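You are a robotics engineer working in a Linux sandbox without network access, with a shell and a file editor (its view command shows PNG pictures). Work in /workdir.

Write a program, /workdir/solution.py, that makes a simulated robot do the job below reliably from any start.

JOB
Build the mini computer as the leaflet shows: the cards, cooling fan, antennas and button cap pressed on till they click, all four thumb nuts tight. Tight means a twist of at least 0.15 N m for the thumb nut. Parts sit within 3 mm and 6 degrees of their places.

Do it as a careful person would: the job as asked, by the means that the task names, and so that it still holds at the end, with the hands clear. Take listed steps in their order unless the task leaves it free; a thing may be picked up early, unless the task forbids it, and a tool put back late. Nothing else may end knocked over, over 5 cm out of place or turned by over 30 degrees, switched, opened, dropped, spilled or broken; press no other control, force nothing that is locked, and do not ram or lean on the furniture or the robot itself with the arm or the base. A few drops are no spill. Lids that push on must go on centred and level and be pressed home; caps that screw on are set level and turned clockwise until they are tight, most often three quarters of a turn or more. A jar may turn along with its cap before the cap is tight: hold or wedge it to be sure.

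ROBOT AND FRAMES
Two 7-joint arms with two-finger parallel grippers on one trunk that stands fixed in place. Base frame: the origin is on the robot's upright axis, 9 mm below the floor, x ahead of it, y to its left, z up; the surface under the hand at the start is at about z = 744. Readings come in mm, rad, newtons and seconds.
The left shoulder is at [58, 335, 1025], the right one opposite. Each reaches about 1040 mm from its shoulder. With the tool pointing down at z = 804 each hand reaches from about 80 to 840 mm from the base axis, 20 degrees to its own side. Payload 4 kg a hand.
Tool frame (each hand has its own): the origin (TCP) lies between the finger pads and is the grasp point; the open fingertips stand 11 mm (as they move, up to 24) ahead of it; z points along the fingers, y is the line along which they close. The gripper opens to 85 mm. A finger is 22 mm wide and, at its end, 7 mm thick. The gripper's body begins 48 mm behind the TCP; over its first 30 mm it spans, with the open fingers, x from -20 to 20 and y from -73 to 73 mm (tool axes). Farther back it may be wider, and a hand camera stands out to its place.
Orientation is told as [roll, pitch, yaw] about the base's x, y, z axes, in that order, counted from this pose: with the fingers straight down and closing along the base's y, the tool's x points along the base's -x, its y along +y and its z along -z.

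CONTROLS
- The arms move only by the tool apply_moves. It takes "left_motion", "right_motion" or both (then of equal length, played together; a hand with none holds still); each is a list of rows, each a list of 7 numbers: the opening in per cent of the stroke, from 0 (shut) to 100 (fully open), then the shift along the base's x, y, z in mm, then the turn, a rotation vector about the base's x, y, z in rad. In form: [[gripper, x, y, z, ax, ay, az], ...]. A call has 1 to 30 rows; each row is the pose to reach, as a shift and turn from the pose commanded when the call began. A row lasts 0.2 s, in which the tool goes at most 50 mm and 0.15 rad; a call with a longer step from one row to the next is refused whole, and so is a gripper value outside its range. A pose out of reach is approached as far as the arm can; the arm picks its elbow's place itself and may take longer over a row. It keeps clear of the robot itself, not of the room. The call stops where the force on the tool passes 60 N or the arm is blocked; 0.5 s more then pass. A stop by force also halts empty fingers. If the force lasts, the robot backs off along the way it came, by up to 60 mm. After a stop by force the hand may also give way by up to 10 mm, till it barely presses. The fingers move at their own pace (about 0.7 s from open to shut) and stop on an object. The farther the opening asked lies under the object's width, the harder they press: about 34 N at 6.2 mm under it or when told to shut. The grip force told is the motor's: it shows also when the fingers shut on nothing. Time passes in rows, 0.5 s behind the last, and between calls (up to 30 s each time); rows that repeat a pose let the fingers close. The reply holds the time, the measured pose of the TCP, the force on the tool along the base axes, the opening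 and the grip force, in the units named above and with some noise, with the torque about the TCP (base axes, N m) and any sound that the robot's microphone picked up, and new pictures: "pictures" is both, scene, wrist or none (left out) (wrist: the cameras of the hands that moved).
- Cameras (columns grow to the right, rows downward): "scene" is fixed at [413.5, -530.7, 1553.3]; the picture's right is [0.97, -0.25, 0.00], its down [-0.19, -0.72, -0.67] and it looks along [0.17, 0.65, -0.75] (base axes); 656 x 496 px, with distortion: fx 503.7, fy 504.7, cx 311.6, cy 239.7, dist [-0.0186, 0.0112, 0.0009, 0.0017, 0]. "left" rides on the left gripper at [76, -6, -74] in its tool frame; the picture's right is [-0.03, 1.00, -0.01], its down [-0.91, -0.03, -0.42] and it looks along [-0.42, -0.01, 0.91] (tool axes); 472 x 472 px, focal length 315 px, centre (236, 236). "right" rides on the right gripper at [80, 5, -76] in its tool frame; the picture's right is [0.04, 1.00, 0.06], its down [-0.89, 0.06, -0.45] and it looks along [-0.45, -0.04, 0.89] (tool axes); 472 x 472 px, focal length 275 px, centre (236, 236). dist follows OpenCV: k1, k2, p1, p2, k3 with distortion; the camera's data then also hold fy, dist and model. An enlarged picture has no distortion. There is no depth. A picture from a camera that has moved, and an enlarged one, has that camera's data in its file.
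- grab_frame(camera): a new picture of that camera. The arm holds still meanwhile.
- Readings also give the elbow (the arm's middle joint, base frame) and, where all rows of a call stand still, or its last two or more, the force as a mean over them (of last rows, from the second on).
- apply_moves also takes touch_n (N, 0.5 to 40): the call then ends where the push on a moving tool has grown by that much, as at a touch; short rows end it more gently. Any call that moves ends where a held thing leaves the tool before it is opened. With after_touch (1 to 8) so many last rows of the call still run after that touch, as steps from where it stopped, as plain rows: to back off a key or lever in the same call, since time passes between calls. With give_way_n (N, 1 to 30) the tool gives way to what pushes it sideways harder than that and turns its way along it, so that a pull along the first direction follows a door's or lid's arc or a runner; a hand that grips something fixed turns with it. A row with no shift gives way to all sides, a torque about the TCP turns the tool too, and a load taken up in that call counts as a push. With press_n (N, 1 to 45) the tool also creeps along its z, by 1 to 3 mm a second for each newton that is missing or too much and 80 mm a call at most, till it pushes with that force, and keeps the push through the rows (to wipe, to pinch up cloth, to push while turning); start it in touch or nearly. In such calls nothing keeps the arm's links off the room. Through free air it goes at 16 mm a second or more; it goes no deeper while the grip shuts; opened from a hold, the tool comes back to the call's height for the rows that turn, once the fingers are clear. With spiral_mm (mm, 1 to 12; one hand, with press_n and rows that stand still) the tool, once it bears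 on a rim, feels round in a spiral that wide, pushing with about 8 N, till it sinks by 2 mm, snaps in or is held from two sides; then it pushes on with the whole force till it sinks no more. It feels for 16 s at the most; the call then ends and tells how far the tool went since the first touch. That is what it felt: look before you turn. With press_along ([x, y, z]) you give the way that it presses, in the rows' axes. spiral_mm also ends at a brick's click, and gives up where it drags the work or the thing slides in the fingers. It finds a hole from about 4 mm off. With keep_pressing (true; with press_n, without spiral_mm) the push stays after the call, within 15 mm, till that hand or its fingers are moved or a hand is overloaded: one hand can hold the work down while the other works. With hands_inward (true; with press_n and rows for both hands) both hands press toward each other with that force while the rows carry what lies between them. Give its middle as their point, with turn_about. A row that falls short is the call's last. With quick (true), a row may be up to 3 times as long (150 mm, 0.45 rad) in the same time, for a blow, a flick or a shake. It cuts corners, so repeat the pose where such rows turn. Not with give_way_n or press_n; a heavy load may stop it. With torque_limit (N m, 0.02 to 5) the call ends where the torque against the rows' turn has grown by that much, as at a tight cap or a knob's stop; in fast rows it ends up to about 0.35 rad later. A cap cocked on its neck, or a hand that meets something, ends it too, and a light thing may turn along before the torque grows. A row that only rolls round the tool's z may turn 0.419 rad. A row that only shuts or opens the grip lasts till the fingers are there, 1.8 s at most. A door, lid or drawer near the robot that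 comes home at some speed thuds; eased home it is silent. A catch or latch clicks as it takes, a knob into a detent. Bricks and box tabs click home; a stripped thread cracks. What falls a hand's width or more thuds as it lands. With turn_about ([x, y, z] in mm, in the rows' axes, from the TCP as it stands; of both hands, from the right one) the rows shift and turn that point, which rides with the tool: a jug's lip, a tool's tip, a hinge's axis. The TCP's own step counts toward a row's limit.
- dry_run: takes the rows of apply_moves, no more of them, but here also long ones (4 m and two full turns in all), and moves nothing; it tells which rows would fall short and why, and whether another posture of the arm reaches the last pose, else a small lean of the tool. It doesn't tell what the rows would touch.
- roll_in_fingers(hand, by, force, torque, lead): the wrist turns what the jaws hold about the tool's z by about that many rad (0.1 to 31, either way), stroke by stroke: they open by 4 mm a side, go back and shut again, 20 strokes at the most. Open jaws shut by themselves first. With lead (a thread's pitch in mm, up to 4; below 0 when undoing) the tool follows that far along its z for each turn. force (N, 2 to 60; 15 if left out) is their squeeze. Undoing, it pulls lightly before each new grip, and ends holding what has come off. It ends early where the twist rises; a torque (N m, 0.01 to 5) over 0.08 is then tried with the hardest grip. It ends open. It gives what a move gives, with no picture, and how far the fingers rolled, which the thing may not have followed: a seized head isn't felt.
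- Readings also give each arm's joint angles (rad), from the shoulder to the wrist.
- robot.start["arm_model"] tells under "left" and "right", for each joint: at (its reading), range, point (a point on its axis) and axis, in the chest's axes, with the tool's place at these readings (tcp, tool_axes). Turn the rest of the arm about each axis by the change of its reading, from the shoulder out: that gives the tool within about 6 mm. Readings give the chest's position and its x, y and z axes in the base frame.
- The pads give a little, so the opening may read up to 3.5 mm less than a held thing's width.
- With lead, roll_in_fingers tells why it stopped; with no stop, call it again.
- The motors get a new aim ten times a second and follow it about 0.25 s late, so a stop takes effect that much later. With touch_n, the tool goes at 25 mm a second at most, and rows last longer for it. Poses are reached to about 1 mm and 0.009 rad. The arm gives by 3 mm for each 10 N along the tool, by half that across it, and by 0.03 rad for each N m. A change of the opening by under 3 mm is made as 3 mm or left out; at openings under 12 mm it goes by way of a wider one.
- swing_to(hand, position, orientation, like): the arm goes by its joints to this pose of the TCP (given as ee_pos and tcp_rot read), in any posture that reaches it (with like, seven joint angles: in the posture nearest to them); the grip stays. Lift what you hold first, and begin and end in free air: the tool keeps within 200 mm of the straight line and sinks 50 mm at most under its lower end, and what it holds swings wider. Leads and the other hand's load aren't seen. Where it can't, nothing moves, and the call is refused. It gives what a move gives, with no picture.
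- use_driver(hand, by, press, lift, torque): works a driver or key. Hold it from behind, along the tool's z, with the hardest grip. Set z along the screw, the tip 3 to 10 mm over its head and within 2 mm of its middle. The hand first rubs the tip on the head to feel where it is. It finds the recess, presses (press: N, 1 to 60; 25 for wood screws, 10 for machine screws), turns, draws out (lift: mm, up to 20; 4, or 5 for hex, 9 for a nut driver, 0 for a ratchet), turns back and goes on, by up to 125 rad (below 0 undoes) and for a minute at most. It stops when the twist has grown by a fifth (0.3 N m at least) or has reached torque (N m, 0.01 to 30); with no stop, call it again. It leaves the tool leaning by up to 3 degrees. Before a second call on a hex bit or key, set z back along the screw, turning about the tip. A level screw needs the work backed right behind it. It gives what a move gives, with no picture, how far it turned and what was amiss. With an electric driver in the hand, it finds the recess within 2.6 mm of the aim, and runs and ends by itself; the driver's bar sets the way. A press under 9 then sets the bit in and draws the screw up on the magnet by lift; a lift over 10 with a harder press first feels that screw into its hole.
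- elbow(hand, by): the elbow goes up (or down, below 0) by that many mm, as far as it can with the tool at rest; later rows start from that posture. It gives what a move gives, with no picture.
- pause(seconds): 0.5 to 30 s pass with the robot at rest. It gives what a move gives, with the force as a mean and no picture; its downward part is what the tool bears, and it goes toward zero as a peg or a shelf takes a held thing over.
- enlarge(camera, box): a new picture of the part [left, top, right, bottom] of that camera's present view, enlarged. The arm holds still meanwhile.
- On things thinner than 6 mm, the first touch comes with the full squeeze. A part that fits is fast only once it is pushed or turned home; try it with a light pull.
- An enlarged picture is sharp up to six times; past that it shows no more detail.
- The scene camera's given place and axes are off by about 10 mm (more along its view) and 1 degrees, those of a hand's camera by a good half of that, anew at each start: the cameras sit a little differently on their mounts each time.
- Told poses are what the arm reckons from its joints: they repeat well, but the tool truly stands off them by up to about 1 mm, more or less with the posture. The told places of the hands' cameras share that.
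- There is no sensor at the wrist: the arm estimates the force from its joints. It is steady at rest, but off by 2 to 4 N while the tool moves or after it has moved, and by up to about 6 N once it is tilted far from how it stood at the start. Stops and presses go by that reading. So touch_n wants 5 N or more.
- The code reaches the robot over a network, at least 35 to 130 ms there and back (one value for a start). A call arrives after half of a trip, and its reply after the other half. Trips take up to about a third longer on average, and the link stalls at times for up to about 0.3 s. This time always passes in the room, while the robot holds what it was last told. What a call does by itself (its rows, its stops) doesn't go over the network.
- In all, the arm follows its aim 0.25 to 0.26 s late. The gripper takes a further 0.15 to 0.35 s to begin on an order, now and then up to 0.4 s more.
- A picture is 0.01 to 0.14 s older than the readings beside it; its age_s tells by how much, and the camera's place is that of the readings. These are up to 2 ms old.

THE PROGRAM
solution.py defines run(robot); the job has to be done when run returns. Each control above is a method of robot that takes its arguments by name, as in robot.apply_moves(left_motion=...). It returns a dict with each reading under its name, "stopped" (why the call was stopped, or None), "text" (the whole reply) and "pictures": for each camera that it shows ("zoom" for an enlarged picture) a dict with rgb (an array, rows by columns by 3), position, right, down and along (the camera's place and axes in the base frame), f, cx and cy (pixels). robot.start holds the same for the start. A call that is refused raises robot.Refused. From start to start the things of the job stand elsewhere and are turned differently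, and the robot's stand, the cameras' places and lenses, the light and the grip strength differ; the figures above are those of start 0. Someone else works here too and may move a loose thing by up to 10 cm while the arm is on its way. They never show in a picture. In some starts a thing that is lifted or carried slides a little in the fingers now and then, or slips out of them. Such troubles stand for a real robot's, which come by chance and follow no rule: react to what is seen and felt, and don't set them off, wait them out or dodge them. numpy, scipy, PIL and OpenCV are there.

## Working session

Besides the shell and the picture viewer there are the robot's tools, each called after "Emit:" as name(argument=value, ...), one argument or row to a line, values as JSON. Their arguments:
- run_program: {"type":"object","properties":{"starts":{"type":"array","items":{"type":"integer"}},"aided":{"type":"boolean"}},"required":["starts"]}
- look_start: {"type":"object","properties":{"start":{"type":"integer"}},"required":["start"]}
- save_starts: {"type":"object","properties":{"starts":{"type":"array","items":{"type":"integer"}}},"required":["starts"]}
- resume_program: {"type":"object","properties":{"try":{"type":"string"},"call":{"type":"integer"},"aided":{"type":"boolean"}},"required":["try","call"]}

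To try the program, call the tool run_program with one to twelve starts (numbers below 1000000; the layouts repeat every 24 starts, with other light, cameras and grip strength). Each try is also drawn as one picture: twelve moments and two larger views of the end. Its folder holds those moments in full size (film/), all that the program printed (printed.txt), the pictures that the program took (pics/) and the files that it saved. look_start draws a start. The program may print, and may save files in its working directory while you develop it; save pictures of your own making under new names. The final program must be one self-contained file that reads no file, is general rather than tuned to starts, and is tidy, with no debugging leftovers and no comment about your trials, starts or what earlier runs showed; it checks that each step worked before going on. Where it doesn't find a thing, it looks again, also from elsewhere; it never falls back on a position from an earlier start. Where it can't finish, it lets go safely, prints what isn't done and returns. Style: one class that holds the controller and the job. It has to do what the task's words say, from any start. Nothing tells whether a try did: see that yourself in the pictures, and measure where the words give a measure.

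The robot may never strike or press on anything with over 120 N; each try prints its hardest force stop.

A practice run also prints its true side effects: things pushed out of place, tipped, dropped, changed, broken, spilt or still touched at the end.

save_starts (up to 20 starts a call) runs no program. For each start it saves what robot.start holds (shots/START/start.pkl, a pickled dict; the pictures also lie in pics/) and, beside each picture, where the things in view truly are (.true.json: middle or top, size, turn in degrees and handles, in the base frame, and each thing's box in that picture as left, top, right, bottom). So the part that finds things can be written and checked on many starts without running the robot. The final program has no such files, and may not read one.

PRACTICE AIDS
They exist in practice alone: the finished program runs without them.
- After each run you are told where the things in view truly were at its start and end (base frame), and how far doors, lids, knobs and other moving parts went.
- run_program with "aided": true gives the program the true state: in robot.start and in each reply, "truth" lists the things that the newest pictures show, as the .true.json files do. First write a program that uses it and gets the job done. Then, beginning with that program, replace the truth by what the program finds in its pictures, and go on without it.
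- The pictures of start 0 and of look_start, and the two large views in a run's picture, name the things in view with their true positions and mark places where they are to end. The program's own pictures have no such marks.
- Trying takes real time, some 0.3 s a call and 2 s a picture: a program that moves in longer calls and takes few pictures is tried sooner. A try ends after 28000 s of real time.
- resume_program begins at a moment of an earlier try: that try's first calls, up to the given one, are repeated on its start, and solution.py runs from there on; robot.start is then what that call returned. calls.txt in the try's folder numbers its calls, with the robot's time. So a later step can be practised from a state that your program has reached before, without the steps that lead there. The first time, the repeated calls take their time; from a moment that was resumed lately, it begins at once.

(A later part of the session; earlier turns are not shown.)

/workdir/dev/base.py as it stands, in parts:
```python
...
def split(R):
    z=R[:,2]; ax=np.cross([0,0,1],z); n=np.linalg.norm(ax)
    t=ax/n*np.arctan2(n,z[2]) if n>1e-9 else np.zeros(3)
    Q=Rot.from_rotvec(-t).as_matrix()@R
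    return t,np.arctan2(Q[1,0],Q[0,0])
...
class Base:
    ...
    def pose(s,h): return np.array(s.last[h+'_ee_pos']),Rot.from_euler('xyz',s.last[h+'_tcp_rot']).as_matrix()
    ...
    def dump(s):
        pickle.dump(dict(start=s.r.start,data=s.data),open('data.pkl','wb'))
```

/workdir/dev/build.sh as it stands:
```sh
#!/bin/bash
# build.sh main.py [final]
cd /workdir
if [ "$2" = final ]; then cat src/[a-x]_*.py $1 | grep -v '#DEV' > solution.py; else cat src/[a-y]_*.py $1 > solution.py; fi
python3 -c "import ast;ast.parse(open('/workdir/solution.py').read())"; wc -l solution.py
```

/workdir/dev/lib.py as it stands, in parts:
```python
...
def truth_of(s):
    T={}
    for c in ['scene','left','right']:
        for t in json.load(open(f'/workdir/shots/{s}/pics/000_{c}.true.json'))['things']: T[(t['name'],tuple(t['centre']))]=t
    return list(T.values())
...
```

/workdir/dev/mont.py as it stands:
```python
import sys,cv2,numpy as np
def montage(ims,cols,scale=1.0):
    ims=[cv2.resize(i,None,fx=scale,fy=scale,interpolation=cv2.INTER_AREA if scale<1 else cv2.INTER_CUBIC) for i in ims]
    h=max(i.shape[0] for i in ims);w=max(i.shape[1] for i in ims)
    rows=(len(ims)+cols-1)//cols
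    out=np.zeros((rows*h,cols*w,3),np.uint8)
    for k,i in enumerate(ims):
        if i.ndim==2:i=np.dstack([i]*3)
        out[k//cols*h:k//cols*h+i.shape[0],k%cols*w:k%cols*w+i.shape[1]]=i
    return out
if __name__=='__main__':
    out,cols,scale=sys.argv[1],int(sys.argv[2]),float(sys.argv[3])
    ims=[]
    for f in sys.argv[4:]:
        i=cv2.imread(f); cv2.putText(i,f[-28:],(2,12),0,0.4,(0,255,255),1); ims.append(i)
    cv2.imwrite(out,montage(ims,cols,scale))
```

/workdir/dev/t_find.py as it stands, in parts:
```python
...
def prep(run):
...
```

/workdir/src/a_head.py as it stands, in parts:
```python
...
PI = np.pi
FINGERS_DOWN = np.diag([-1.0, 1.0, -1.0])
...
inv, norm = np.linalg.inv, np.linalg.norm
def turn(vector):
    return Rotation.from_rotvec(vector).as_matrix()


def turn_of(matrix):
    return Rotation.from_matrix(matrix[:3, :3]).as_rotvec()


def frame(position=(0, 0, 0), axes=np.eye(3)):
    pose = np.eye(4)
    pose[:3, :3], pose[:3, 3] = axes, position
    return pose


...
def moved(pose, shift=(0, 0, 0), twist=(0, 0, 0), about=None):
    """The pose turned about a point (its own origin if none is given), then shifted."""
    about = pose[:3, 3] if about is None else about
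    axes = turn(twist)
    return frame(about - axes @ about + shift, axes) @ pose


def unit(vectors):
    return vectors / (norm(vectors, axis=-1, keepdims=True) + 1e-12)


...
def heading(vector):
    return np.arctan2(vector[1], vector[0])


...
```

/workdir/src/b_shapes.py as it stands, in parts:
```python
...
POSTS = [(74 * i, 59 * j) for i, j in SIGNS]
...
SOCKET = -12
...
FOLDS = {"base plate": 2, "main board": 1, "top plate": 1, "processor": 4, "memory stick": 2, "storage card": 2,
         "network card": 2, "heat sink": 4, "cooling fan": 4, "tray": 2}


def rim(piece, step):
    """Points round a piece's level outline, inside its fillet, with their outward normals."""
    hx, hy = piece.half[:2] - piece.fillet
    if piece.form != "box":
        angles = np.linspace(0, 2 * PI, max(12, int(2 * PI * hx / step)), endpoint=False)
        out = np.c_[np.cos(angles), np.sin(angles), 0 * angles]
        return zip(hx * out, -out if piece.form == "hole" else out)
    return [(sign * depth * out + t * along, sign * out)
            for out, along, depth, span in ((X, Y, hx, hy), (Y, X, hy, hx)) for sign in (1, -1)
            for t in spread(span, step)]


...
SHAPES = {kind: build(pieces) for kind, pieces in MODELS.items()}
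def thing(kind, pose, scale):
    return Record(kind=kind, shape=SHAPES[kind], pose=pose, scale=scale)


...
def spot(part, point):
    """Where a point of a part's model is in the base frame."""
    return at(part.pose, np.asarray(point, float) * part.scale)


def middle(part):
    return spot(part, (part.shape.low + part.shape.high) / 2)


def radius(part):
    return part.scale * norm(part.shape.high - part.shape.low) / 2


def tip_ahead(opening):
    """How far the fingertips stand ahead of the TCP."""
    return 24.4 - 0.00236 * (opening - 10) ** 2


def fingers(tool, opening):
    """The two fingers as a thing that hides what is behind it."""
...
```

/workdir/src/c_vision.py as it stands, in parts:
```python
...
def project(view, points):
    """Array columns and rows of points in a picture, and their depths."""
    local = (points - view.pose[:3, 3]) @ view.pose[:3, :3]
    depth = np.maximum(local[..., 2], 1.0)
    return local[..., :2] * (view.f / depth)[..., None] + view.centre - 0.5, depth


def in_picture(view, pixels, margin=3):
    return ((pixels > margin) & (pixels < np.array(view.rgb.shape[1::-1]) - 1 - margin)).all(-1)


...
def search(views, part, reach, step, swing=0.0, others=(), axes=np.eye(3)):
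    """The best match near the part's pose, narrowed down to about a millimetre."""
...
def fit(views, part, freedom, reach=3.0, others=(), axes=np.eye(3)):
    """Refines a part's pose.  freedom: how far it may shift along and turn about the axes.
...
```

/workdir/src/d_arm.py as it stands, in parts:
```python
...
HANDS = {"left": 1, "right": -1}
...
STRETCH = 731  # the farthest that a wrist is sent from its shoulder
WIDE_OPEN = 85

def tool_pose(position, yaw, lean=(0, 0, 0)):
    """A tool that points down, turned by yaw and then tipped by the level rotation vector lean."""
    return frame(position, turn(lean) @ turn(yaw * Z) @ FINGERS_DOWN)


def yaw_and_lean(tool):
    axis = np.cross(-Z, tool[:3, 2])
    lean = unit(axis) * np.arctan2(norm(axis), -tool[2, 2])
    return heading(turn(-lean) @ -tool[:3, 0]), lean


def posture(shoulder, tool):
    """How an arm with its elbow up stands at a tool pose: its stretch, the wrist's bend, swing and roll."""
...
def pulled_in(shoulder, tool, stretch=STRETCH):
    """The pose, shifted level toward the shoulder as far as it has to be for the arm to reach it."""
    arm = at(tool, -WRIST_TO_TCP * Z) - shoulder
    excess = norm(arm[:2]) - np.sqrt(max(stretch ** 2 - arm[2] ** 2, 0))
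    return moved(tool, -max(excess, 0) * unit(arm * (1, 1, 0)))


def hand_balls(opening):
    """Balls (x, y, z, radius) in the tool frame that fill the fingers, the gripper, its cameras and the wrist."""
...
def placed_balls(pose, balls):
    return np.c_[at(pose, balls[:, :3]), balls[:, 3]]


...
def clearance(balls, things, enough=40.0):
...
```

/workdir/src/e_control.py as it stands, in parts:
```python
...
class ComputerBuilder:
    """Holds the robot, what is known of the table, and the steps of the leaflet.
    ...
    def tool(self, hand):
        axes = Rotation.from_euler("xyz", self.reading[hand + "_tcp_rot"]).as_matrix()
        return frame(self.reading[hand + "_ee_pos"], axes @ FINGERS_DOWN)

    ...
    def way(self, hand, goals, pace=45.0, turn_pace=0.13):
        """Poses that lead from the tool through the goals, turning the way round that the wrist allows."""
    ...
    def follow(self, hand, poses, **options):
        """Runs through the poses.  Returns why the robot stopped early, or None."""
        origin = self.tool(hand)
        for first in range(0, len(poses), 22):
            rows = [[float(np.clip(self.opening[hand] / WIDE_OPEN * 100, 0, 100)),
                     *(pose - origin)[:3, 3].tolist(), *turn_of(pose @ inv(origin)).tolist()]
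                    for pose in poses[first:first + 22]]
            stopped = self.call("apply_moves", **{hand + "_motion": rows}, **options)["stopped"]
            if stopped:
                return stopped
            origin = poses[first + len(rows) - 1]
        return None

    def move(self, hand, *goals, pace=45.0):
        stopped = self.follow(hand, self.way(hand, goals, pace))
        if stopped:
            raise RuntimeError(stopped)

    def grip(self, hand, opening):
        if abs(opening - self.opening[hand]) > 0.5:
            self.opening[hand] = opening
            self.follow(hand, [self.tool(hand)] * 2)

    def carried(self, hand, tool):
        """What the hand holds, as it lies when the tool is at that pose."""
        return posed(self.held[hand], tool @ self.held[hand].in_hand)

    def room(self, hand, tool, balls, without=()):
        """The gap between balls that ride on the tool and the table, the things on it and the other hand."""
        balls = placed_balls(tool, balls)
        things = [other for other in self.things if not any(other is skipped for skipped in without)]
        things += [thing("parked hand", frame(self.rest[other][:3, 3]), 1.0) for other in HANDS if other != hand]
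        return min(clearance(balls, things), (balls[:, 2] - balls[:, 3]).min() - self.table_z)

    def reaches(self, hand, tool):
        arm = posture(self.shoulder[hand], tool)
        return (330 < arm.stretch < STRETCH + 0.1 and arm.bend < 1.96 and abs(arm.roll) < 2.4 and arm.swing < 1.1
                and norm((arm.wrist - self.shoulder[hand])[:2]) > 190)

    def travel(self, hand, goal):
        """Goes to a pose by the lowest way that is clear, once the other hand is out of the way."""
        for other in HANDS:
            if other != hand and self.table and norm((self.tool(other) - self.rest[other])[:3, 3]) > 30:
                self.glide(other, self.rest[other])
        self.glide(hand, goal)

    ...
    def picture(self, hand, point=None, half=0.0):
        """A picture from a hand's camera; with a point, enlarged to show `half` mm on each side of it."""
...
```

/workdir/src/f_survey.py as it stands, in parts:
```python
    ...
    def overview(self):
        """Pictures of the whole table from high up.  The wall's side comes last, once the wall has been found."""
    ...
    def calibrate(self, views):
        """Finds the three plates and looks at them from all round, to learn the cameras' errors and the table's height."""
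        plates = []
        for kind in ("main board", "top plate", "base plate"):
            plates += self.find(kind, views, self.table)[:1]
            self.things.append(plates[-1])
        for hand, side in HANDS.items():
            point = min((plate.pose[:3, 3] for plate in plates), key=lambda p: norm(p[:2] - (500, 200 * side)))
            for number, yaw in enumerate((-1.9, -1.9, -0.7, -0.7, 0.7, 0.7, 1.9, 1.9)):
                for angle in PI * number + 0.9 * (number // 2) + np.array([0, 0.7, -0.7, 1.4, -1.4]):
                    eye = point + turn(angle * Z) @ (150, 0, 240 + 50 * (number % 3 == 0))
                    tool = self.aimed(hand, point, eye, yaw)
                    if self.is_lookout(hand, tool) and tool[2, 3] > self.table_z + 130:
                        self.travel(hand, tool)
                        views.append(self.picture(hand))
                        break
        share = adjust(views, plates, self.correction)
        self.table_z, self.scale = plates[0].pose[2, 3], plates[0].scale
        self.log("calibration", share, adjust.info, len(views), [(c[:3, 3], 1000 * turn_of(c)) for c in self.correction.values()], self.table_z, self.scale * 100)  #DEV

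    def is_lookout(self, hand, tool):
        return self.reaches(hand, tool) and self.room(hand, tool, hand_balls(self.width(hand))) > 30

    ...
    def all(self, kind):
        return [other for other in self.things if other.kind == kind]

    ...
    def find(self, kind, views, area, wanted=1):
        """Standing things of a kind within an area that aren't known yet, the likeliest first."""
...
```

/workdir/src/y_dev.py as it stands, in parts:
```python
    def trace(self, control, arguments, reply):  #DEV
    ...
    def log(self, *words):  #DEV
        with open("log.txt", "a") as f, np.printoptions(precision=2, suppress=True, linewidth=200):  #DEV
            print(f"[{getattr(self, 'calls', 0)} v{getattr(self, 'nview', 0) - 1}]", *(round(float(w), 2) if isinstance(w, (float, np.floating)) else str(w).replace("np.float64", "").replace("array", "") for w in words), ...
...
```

```bash
cd /workdir/dev; cat > t_cal.py <<'E'
from t_find import *
import re
run=sys.argv[1]
b,V=prep(run);L=open(f'/workdir/runs/{run}/trace.txt').read().split('\n')
P=b.things[2:5]
for v in V:
    l=L[v.call-1];m=re.findall(r'\[([^\]]*)\]',l);p=np.array(eval(m[0]));r=Rotation.from_euler('xyz',eval(m[1])).as_matrix()@FINGERS_DOWN
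    out=[]
    for part in P:
        if in_picture(v,project(v,middle(part))[0],20):
            f=fit([v],part,(5,5,5,0,0,.03),4)
            if f.quality>.5: out.append(f'{part.kind[:4]} {(f.pose-part.pose)[:3,3].round(1)} {1000*turn_of(f.pose@inv(part.pose))[2]:.0f} q{f.quality:.2f}')
    print(v.hand[0],(v.tool[:3,3]-p).round(1),(1000*turn_of(v.tool[:3,:3]@r.T)).round(),*out)
E
python3 t_cal.py 009_start0
```

```text
0 0.78 (38, np.float64(0.6797626048329429)) [(array([-4.1, -5.7, -2.6]), array([-0.2,  5.3, -8. ])), (array([-0.7, -3.4, -1.9]), array([-5.5,  6.4, -2.1]))] 745.04 0.9996 true z 744.0 21
r [ 0.7  0.7 -0.4] [ 4. -1. -1.] base [-0.1  3.3 -4.4] -8 q0.78
r [0.6 0.3 0.4] [ 1. -5. -0.]
r [0.7 0.2 0.1] [ 4. -3.  1.]
r [ 0.5  0.3 -0.3] [ 2. -3. -1.]
l [ 0.2 -0.2 -0.1] [ 1. -6. -2.] top  [ 0.3 -0.4  1.5] -11 q0.95 base [-0.8  1.  -3.3] -7 q0.89
l [ 0.4  0.4 -0.1] [ 2. -5.  1.] main [ 0.3 -2.1  3.9] -1 q0.83
l [ 0.3  1.  -0.4] [ 5. -3.  2.] main [ 0.1 -0.7 -5.5] 8 q0.92
l [ 0.8  0.  -0.5] [ 2. -2. -1.] main [ 1.5 -1.8 -2.9] -3 q0.90 top  [ 0.1 -0.6 -0.3] 5 q0.99
l [ 0.3 -0.1 -0.1] [-2. -2.  1.] top  [0.7 0.3 0.5] 3 q0.85
l [ 0.1 -0.  -0.3] [-1. -1. -0.] main [-2.  -0.5  0.3] 3 q0.77 top  [ 1.1  0.6 -0.7] 0 q0.80
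l [-0.  -0.2 -0.3] [ 1. -3.  1.] top  [0.3 0.1 0.8] 1 q0.81 base [1.  2.6 1.9] 5 q0.81
l [ 0.4 -0.2  0.1] [-1. -3. -0.] top  [-0.1  0.   0.2] -6 q0.89
l [ 0.2  0.3 -0.3] [ 4. -3.  1.] main [ 5.8 -4.3 -6.6] -4 q0.70 top  [ 0.1 -0.7 -0.6] 4 q0.89 base [ 0.1 -2.4 -0.3] -5 q0.81
l [0.1 0.3 0. ] [ 3. -1.  0.] top  [-0.7 -0.1  0.5] -7 q0.85 base [-0.5 -0.7 -0. ] -2 q0.90
l [ 0.3  0.6 -0.3] [ 4.  2. -0.] main [ 5.4 -1.5 -5.1] -4 q0.67 top  [ 1.8  0.  -1.9] 0 q0.93 base [ 0.7 -0.7 -0.3] -4 q0.74
l [-0.1  0.8 -0.9] [1. 3. 2.] top  [0.  0.  0.5] 1 q0.89 base [-7.9 -3.5 -8.5] 1 q0.88
r [0.1 0.6 0.2] [ 3. -3. -1.] main [-2.8 -4.9  4.5] -10 q0.65 base [ 0.9  5.5 -5.6] 12 q0.92
r [ 0.5 -0.4  0.1] [ 3. -2. -0.] main [-0.4 -1.7  1.3] -3 q0.69 top  [ 1.  -4.8  4.2] -5 q0.74
r [0.2 0.3 0.3] [ 3. -1.  0.] main [-2.4 -3.1  3. ] -2 q0.72 top  [-0.4 -3.8  3.9] -13 q0.69
r [ 0.4  0.2 -0. ] [ 4. -1.  1.] main [ 0.3  0.2 -0.2] 0 q0.91 top  [ 0.8 -0.6  1.4] -2 q0.97
r [ 0.   0.5 -0. ] [1. 1. 0.] main [-0.3  0.1 -0.4] -0 q0.73
r [-0.3  0.6 -0.1] [2. 1. 1.] main [ 0.  -0.4 -0.4] 2 q0.78 top  [ 3.1 -2.6  2.5] -0 q0.92
r [-0.2 -0.  -0.3] [1. 2. 0.] main [-1.5 -0.1  0.8] -1 q0.69
r [ 0.5 -0.1 -0.5] [-1.  0.  0.] main [-3.9 -3.   3.1] 9 q0.68 top  [-2.3 -4.   2.7] -15 q0.87 base [ 1.8 -0.6 -2.3] 19 q0.87
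```

```bash
cd /workdir/dev; python3 - <<'E'
from lib import *
S=np.array([[58,335],[58,-335]])
for s in range(24):
    T=truth_of(s);t=[t for t in T if t['name']=='base plate'][0];b=thing('base plate',frame(t['centre'],turn(np.radians(t['yaw'])*Z)),t['size'][0]/172)
    P=spot(b,np.c_[POSTS,[0]*4])[:,:2];d=norm(P[:,None]-S,axis=2)
    cards=[norm(np.array(c['centre'][:2])-S,axis=1).round() for c in T if c['name'][-4:] in('card','tick')]
    print(s,t['centre'][:2],'posts',np.sort(d.min(1)).round()[::-1][:2],'centre L/R',norm(np.array(t['centre'][:2])-S,axis=1).round(),'cards L',[int(c[0]) for c in cards],'R',[int(c[1]) for c in cards])
E
```

```text
0 [429.0, 185.0] posts [492. 412.] centre L/R [400. 639.] cards L [734, 753, 774, 690] R [780, 767, 755, 696]
1 [578.0, -164.0] posts [629. 575.] centre L/R [721. 547.] cards L [927, 954, 981, 908] R [644, 647, 651, 574]
2 [543.0, -14.0] posts [609. 596.] centre L/R [598. 582.] cards L [897, 909, 923, 841] R [707, 691, 677, 626]
3 [686.0, 83.0] posts [752. 713.] centre L/R [677. 754.] cards L [799, 826, 853, 782] R [683, 681, 681, 609]
4 [573.0, 159.0] posts [634. 603.] centre L/R [544. 714.] cards L [711, 739, 769, 692] R [663, 657, 655, 580]
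5 [634.0, -45.0] posts [696. 677.] centre L/R [690. 645.] cards L [912, 930, 949, 868] R [701, 692, 684, 620]
6 [649.0, 14.0] posts [716. 684.] centre L/R [673. 686.] cards L [829, 859, 888, 817] R [693, 695, 699, 621]
7 [470.0, 228.0] posts [516. 452.] centre L/R [426. 698.] cards L [775, 796, 817, 737] R [741, 730, 721, 647]
8 [694.0, 4.0] posts [777. 736.] centre L/R [717. 721.] cards L [840, 860, 882, 804] R [721, 713, 707, 644]
9 [605.0, -54.0] posts [663. 655.] centre L/R [671. 615.] cards L [827, 854, 881, 808] R [694, 693, 694, 620]
10 [613.0, -71.0] posts [689. 681.] centre L/R [688. 615.] cards L [844, 862, 881, 799] R [651, 639, 628, 569]
11 [442.0, 0.0] posts [528. 501.] centre L/R [510. 510.] cards L [761, 783, 804, 720] R [695, 682, 671, 608]
12 [644.0, -13.0] posts [728. 698.] centre L/R [682. 669.] cards L [825, 843, 859, 776] R [689, 675, 661, 605]
13 [581.0, -137.0] posts [646. 572.] centre L/R [704. 559.] cards L [965, 986, 1009, 932] R [680, 678, 676, 606]
14 [632.0, 125.0] posts [700. 619.] centre L/R [611. 736.] cards L [789, 815, 840, 764] R [683, 678, 674, 604]
15 [532.0, -148.0] posts [602. 532.] centre L/R [677. 510.] cards L [901, 920, 941, 858] R [634, 624, 617, 551]
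16 [464.0, 11.0] posts [589. 512.] centre L/R [519. 533.] cards L [840, 865, 891, 808] R [663, 656, 653, 577]
17 [651.0, -1.0] posts [739. 698.] centre L/R [682. 681.] cards L [885, 898, 914, 831] R [734, 719, 706, 652]
18 [498.0, 68.0] posts [592. 573.] centre L/R [515. 597.] cards L [842, 856, 872, 790] R [722, 706, 694, 640]
19 [432.0, 51.0] posts [552. 480.] centre L/R [470. 537.] cards L [741, 760, 780, 699] R [658, 643, 630, 575]
20 [544.0, 11.0] posts [631. 613.] centre L/R [584. 597.] cards L [865, 879, 894, 814] R [782, 768, 755, 702]
21 [702.0, -68.0] posts [786. 709.] centre L/R [760. 697.] cards L [919, 930, 941, 860] R [714, 698, 682, 633]
22 [605.0, 17.0] posts [665. 652.] centre L/R [633. 650.] cards L [801, 826, 850, 776] R [600, 595, 591, 523]
23 [671.0, 28.0] posts [721. 718.] centre L/R [686. 712.] cards L [863, 877, 891, 811] R [697, 682, 667, 616]
```

```bash
cd /workdir && python3 - <<'E'
s=open('src/d_arm.py').read()
s+='''

# ---------------------------------------------------------------- holds and seats

def square_holds(z, width):
    return [(0, 0, z, width, 0), (0, 0, z, width, PI / 2)]


def round_holds(z, width):
    return [(0, 0, z, width, k * PI / 6) for k in range(6)]


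# Where the fingers take a part: x, y, height of the fingertips, width, direction of closing.  The best comes first.
HOLDS = {
    "base plate": [(x, y, 40, 5.7, heading((x, y))) for x, y in POSTS],
    "main board": [(SOCKET, 56, 4.5, 21.5, PI / 2), (SOCKET, 56, 4.5, 51.5, 0), (49, 0, 3.2, 32.3, 0)],
    "top plate": [(SOCKET, 0, 5.5, 50, 0), (SOCKET + 8, 0, 5.5, 54, PI / 2)],
    "processor": square_holds(2.6, 30),
    "memory stick": [(0, 0, 14, 4.8, 0)], "storage card": [(0, 0, 14, 4.8, 0)], "network card": [(0, 0, 14, 4.8, 0)],
    "heat sink": square_holds(7, 50), "cooling fan": square_holds(2.5, 49.8),
    "spacer": round_holds(24, 14), "thumb nut": round_holds(2.5, 22.1),
    "antenna": round_holds(32, 9), "button cap": round_holds(2.5, 17.9),
}


def hold_pose(part, hold, flip, tilt):
    """The tool's pose for a hold, turned about the part's upright axis by flip and about the closing line by tilt."""
    x, y, z, width, direction = hold
    closing = turn((direction + flip) * Z) @ X
    pad = part.scale * np.array([x, y, z]) + 11 * (np.cos(tilt) + abs(np.sin(tilt))) * Z
    return part.pose @ tool_pose(pad, direction + flip - PI / 2, tilt * closing) @ frame((11 - tip_ahead(width * part.scale)) * Z)


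def likenesses(kind, pose):
    """The poses in which a part looks and fits the same."""
    folds = FOLDS.get(kind, 12)
    return [pose @ frame(axes=turn(2 * PI * k / folds * Z)) for k in range(folds)]


def level(pose):
    return frame(pose[:3, 3], turn(heading(pose[:3, 0]) * Z))
'''
open('src/d_arm.py','w').write(s)
s=open('src/e_control.py').read()
s=s.replace('''        stopped = self.follow(hand, self.way(hand, goals, pace))
''','''        poses = self.way(hand, goals, pace)
        stopped = self.follow(hand, poses + poses[-1:] * 3)
''')
s=s.replace('''    def grip(self, hand, opening):''','''    def feel(self, hand, goal, pace=2.0, force=7):
        """Goes straight to a pose; tells whether the tool met something on the way."""
        return bool(self.follow(hand, self.way(hand, [goal], pace), touch_n=force))

    def grip(self, hand, opening):''')
s=s.replace("range(0, len(poses), 22)","range(0, len(poses), 30)").replace("first + 22","first + 30")
open('src/e_control.py','w').write(s)
E
grep -n "def follow" -A14 src/e_control.py
```

```text
67:    def follow(self, hand, poses, **options):
68-        """Runs through the poses.  Returns why the robot stopped early, or None."""
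69-        origin = self.tool(hand)
70-        for first in range(0, len(poses), 30):
71-            rows = [[float(np.clip(self.opening[hand] / WIDE_OPEN * 100, 0, 100)),
72-                     *(pose - origin)[:3, 3].tolist(), *turn_of(pose @ inv(origin)).tolist()]
73-                    for pose in poses[first:first + 30]]
74-            stopped = self.call("apply_moves", **{hand + "_motion": rows}, **options)["stopped"]
75-            if stopped:
76-                return stopped
77-            origin = poses[first + len(rows) - 1]
78-        return None
79-
80-    def move(self, hand, *goals, pace=45.0):
81-        poses = self.way(hand, goals, pace)
```

```bash
cd /workdir && sed -i 's/range(0, len(poses), 30)/range(0, len(poses), 24)/; s/first + 30/first + 24/' src/e_control.py && python3 - <<'E'
s=open('src/f_survey.py').read()
s=s.replace('''    def is_lookout(self''','''    def take_stock(self, views):
        for kind, count in STOCK.items():
            missing = count - len(self.all(kind))
            if missing:
                area = self.all("tray")[0] if kind in ON_TRAY else self.table
                self.things += self.find(kind, views, area, missing)[:missing]

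    def is_lookout(self''')
open('src/f_survey.py','w').write(s)
s=open('src/b_shapes.py').read()
s=s.replace('''

def rim(piece, step):''','''# What there is to find, in the order in which it is best told apart.
STOCK = {"main board": 1, "top plate": 1, "base plate": 1, "tray": 1, "heat sink": 1, "cooling fan": 1,
         "memory stick": 2, "storage card": 1, "network card": 1, "processor": 1, "spacer": 4, "antenna": 2,
         "thumb nut": 4, "button cap": 1}
CARDS = ("memory stick", "storage card", "network card")
ON_TRAY = (*CARDS, "processor")


def rim(piece, step):''',1).replace('"tray": 2}# What','"tray": 2}\n# What')
s=s.replace("return Record(kind=kind, shape=SHAPES[kind], pose=pose, scale=scale)","return Record(kind=kind, shape=SHAPES[kind], pose=pose, scale=scale, seat=None)")
open('src/b_shapes.py','w').write(s)
E
cat > src/g_handle.py <<'E'

    # ------------------------------------------------------------ planning holds

    def effort(self, hand, tool, width, part):
        """How awkward it is to have the open fingers round the part at that pose; infinite if it can't be done."""
        shoulder = self.shoulder[hand]
        if not self.reaches(hand, tool) or posture(shoulder, moved(tool, 45 * Z)).stretch > STRETCH:
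            return np.inf
        balls = hand_balls(width + SLACK)
        if self.room(hand, tool, balls, [part]) < 0.3:
            return np.inf
        gap = self.room(hand, moved(tool, 6 * Z), balls, [part])
        arm = posture(shoulder, tool)
        return 0.03 * max(0, 7 - gap) ** 2 + 0.01 * arm.roll ** 4 + 0.3 * arm.swing ** 2 + (arm.stretch / 800) ** 12

    def grasps(self, part, tilts):
        """The ways to take a part, each with what it costs."""
        for tilt, hand, (rank, hold), flip in product(tilts, HANDS, enumerate(HOLDS[part.kind]), (0, PI)):
            tool, width = hold_pose(part, hold, flip, tilt), hold[3] * part.scale
            cost = self.effort(hand, tool, width, part) + 3 * tilt ** 2 + 0.3 * rank * (FOLDS.get(part.kind) == 1)
            if cost < np.inf and clearance(placed_balls(tool, hand_balls(width + 6)), [part]) > 0.3:
                yield Record(hand=hand, in_hand=inv(tool) @ part.pose, width=width, cost=cost)

    def plan(self, part, goals, tilts=(0, 0.15, 0.3, 0.45, 0.6)):
        """The easiest way to carry a part to one of the goals without taking a new hold, or None."""
        best = Record(cost=np.inf)
        for tilt in tilts:
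            if 3 * tilt ** 2 > best.cost:
                break
            grasps = sorted(self.grasps(part, {tilt, -tilt}), key=lambda grasp: grasp.cost)
            if part.kind not in FOLDS:
                grasps = {grasp.hand: grasp for grasp in reversed(grasps)}.values()
            for grasp, goal in product(grasps, goals):
                if grasp.cost < best.cost:
                    cost = grasp.cost + self.effort(grasp.hand, goal @ inv(grasp.in_hand), grasp.width, part)
                    if cost < best.cost:
                        best = Record(**{**vars(grasp), "cost": cost, "goal": goal})
        return best if best.cost < np.inf else None

    # ------------------------------------------------------------ handling parts

    def look_before(self, part, plan):
        """Stops short of the part, with it in the middle of the picture, and measures where it lies."""
        tool = part.pose @ inv(plan.in_hand) @ frame((-15, 0, -60))
        top = max(spot(part, part.shape.high)[2], self.table_z + 50)
        tool = pulled_in(self.shoulder[plan.hand], moved(tool, max(0, top + 30 - tool[2, 3]) * Z))
        for _ in range(8):
            if self.room(plan.hand, tool, hand_balls(WIDE_OPEN)) < 12:
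                tool = pulled_in(self.shoulder[plan.hand], moved(tool, 12 * Z))
        self.travel(plan.hand, tool)
        self.grip(plan.hand, plan.width + SLACK)
        view = self.picture(plan.hand)
        others = [other for other in self.things if other is not part]
        swing = 0.06 * (part.kind in FOLDS)
        seen = fit([view], search([view], part, 5, 1.5, swing, others), (3, 3, 0.2, 0.002, 0.002, swing), 2, others)
        self.log("look", part.kind, (seen.pose - part.pose)[:3, 3], turn_of(seen.pose @ inv(part.pose)), seen.score, seen.quality)  #DEV
        part.pose = seen.pose

    def seize(self, part, plan):
        hand, tool = plan.hand, part.pose @ inv(plan.in_hand)
        rise = spot(part, part.shape.high)[2] + 34 - tool[2, 3]
        self.travel(hand, pulled_in(self.shoulder[hand], moved(tool, rise * Z)))
        if self.feel(hand, tool, 5):
            raise RuntimeError(f"the fingers met something beside the {part.kind}")
        self.log("at grasp", (self.tool(hand) - tool)[:3, 3])  #DEV
        self.grip(hand, 0)
        self.log("gripped", part.kind, self.width(hand), plan.width, self.reading[hand + "_finger_force"], (self.tool(hand) - tool)[:3, 3], self.reading[hand + "_force"])  #DEV
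        part.in_hand = inv(self.tool(hand)) @ part.pose
        self.held[hand] = part
        self.things = [other for other in self.things if other is not part]
        self.move(hand, pulled_in(self.shoulder[hand], moved(self.tool(hand), 35 * Z)), pace=7)

    def check_hold(self, hand):
        """Measures how the part lies in the fingers."""
        part = self.carried(hand, self.tool(hand))
        view = self.picture(hand, middle(part), radius(part) + 12)
        axes = view.tool[:3, :3].T[[2, 0, 1]]
        seen = fit([view], search([view], part, 2, 0.7, 0.05, axes=axes), (0.5, 2, 1, .01, .01, .05), 1.5, axes=axes)
        in_hand = inv(view.tool) @ seen.pose
        self.log("hold", part.kind, (in_hand - part.in_hand)[:3, 3], turn_of(in_hand @ inv(part.in_hand)) * 57.3, seen.score, seen.quality, "w", self.width(hand), "F", self.reading[hand + "_force"])  #DEV
        self.held[hand].in_hand = in_hand
E
sed -i 's/^WIDE_OPEN = 85/WIDE_OPEN = 85\nSLACK = 9  # how much wider than a part the fingers open round it/' src/d_arm.py
cat >> src/y_dev.py <<'E'
    def snapshot(self, name):  #DEV
        import pickle  #DEV
        d = {k: v for k, v in vars(self).items() if k not in ("robot", "reading")}  #DEV
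        for t in [*self.things, self.table]: vars(t).pop("edge", None)  #DEV
        pickle.dump(d, open(f"state_{self.calls:04d}.pkl", "wb")); self.log("=====", name)  #DEV
    def restore(self, text):  #DEV
        import pickle, base64, zlib  #DEV
        vars(self).update(pickle.loads(zlib.decompress(base64.b64decode(text)))); self.nview = 0  #DEV
E
cat > dev/m_exp.py <<'E'

def put(b,kind,on,place,entry,click=False,hover_only=False):
    b.snapshot(kind)
    part=min([p for p in b.all(kind) if not p.seat],key=lambda p:p.pose[0,3])
    local=frame(np.array(place[:3])*b.scale,turn(Z*(place[3] if len(place)>3 else 0)))
    plan=b.plan(part,likenesses(kind,on.pose@local))
    hand=plan.hand;local=inv(on.pose)@plan.goal
    b.log('plan',hand,plan.cost,plan.width,yaw_and_lean(part.pose@inv(plan.in_hand)),yaw_and_lean(plan.goal@inv(plan.in_hand)))
    b.look_before(part,plan);b.seize(part,plan);b.check_hold(hand)
    tool=plan.goal@inv(part.in_hand);up=max(b.table_z+100-plan.goal[2,3],entry+15)
    off=-unit(tool[:3,0]*(1,1,0))*norm(part.shape.high[:2])
    b.travel(hand,pulled_in(b.shoulder[hand],moved(tool,up*Z+off)))
    v=b.picture(hand,middle(on),radius(on));oth=[t for t in b.things if t is not on]+[b.carried(hand,v.tool)]
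    seen=fit([v],search([v],on,4,1.5,.02,oth),(3,3,.3,.002,.002,.03),2,oth)
    b.log('ref',on.kind,(seen.pose-on.pose)[:3,3],turn_of(seen.pose@inv(on.pose))*57.3,seen.score,seen.quality,len(seen.edge.found));on.pose=seen.pose
    b.check_hold(hand)
    goal=on.pose@local;tool=goal@inv(part.in_hand)
    b.travel(hand,moved(tool,(entry+6)*Z))
    def where(tag): b.log(tag,(b.carried(hand,b.tool(hand)).pose-goal)[:3,3],b.reading[hand+'_force'],b.reading[hand+'_torque'],'w',b.width(hand))
    where('hover');b.picture(hand)
    if hover_only: return hand,part,goal,where
    t=b.feel(hand,moved(tool,-4*Z),2);where('touch %s'%t)
    if click:
        for f in (15,28,40):
            b.follow(hand,[b.tool(hand)]*6,press_n=f);where('press %d'%f)
            if 'click' in b.reading['text']: break
    b.check_hold(hand);where('after')
    b.grip(hand,plan.width+SLACK);where('open')
    part.pose=goal;part.seat=1;b.held[hand]=None;b.things.append(part)
    b.move(hand,moved(b.tool(hand),(part.shape.high[2]+10)*Z),pace=15)
    b.travel(hand,pulled_in(b.shoulder[hand],moved(b.tool(hand),max(0,b.table_z+125-b.tool(hand)[2,3])*Z)))
    v=b.picture(hand,middle(part),radius(part)+15);oth=[t for t in b.things if t is not part]
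    seen=fit([v],part,(.5,.5,3,.01,.01,.02),3,oth)
    b.log('seated',(seen.pose-goal)[:3,3],turn_of(seen.pose@inv(goal))*57.3,seen.quality)
    return part

def run(robot):
    b=ComputerBuilder(robot); V=b.overview(); b.calibrate(V); b.take_stock(V[:8])
    base=b.all('base plate')[0]
    board=put(b,'main board',base,(0,0,17),65)
    put(b,'processor',board,(-12,0,3.6),10)
    put(b,'memory stick',board,(37,0,2.4),7,True)
    put(b,'memory stick',board,(61,0,2.4),7,True)
    put(b,'network card',board,(-12,-51,2.4,PI/2),7,True)
    put(b,'storage card',board,(-64,0,2.4),7,True)
    sink=put(b,'heat sink',board,(-12,0,7.5),7)
    put(b,'cooling fan',sink,(0,0,20),7,True)
    for p in POSTS: put(b,'spacer',base,(*p,18.8),63)
    put(b,'top plate',base,(0,0,64.8,heading((inv(base.pose)@board.pose)[:3,0])),17)
    b.snapshot('nuts')
E
python3 - <<'E'
s=open('/workdir/src/f_survey.py').read()
s=s.replace("""                        views.append(self.picture(hand))
                        break""","""                        views.append(self.picture(hand, point, 110))
                        break""").replace("(150, 0, 240 + 50 * (number % 3 == 0))","(150, 0, 220 + 90 * (number % 3 == 0))").replace("self.table_z + 130:","self.table_z + 125:")
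open('/workdir/src/f_survey.py','w').write(s)
E
dev/build.sh dev/m_exp.py
```

```text
1040 solution.py
```

Emit:
run_program(
  starts=[0],
  aided=true,
)

```text
start 0: the program ran to its end; ended at 557 s after 323 calls; force stops 0; side effects: none; picture: runs/010_start0/film.png
truly, at the start (base frame, mm): base plate middle [429.0, 185.0, 784.0], turned -151.0 degrees; main board middle [664.0, 364.0, 754.0], turned -76.0 degrees; processor middle [683.0, -127.0, 762.0], turned 105.0 degrees; top plate middle [440.0, 385.0, 753.0], turned 13.0 degrees; spacer middle [668.0, -169.0, 775.0], turned -129.0 degrees; spacer middle [535.0, 23.0, 767.0], turned 59.0 degrees; spacer middle [643.0, 151.0, 767.0], turned 85.0 degrees; spacer middle [438.0, 33.0, 767.0], turned -153.0 degrees; memory stick middle [735.0, 52.0, 767.0], turned -82.0 degrees; memory stick middle [740.0, 16.0, 767.0], turned -82.0 degrees; storage card middle [745.0, -21.0, 767.0], turned -82.0 degrees; network card middle [665.0, 6.0, 767.0], turned 98.0 degrees; thumb nut middle [547.0, -122.0, 750.0], turned 27.0 degrees; thumb nut middle [462.0, -3.0, 750.0], turned 106.0 degrees; thumb nut middle [910.0, -95.0, 750.0], turned -175.0 degrees; antenna middle [778.0, -166.0, 792.0], turned -122.0 degrees
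truly, at the end (base frame, mm): base plate middle [430.0, 185.0, 784.0], turned -152.0 degrees; main board middle [431.0, 185.0, 772.0], turned 28.0 degrees; processor middle [689.0, -139.0, 760.0], turned 115.0 degrees; top plate middle [431.0, 181.0, 834.0], turned 28.0 degrees; spacer middle [553.0, 162.0, 750.0], turned 152.0 degrees; spacer middle [337.0, 202.0, 787.0], turned 87.0 degrees; spacer middle [393.0, 99.0, 787.0], turned 87.0 degrees; memory stick middle [484.0, 214.0, 780.0], turned -152.0 degrees; network card middle [445.0, 135.0, 782.0], turned -152.0 degrees; thumb nut middle [547.0, -122.0, 750.0], turned 27.0 degrees; thumb nut middle [462.0, -3.0, 750.0], turned 106.0 degrees; thumb nut middle [910.0, -95.0, 750.0], turned -175.0 degrees; antenna middle [778.0, -166.0, 792.0], turned -122.0 degrees; antenna middle [722.0, -148.0, 792.0], turned 88.0 degrees; button cap middle [742.0, -216.0, 750.0], turned 57.0 degrees; purple plug middle [512.0, -486.0, 750.0], turned 3.0 degrees
```

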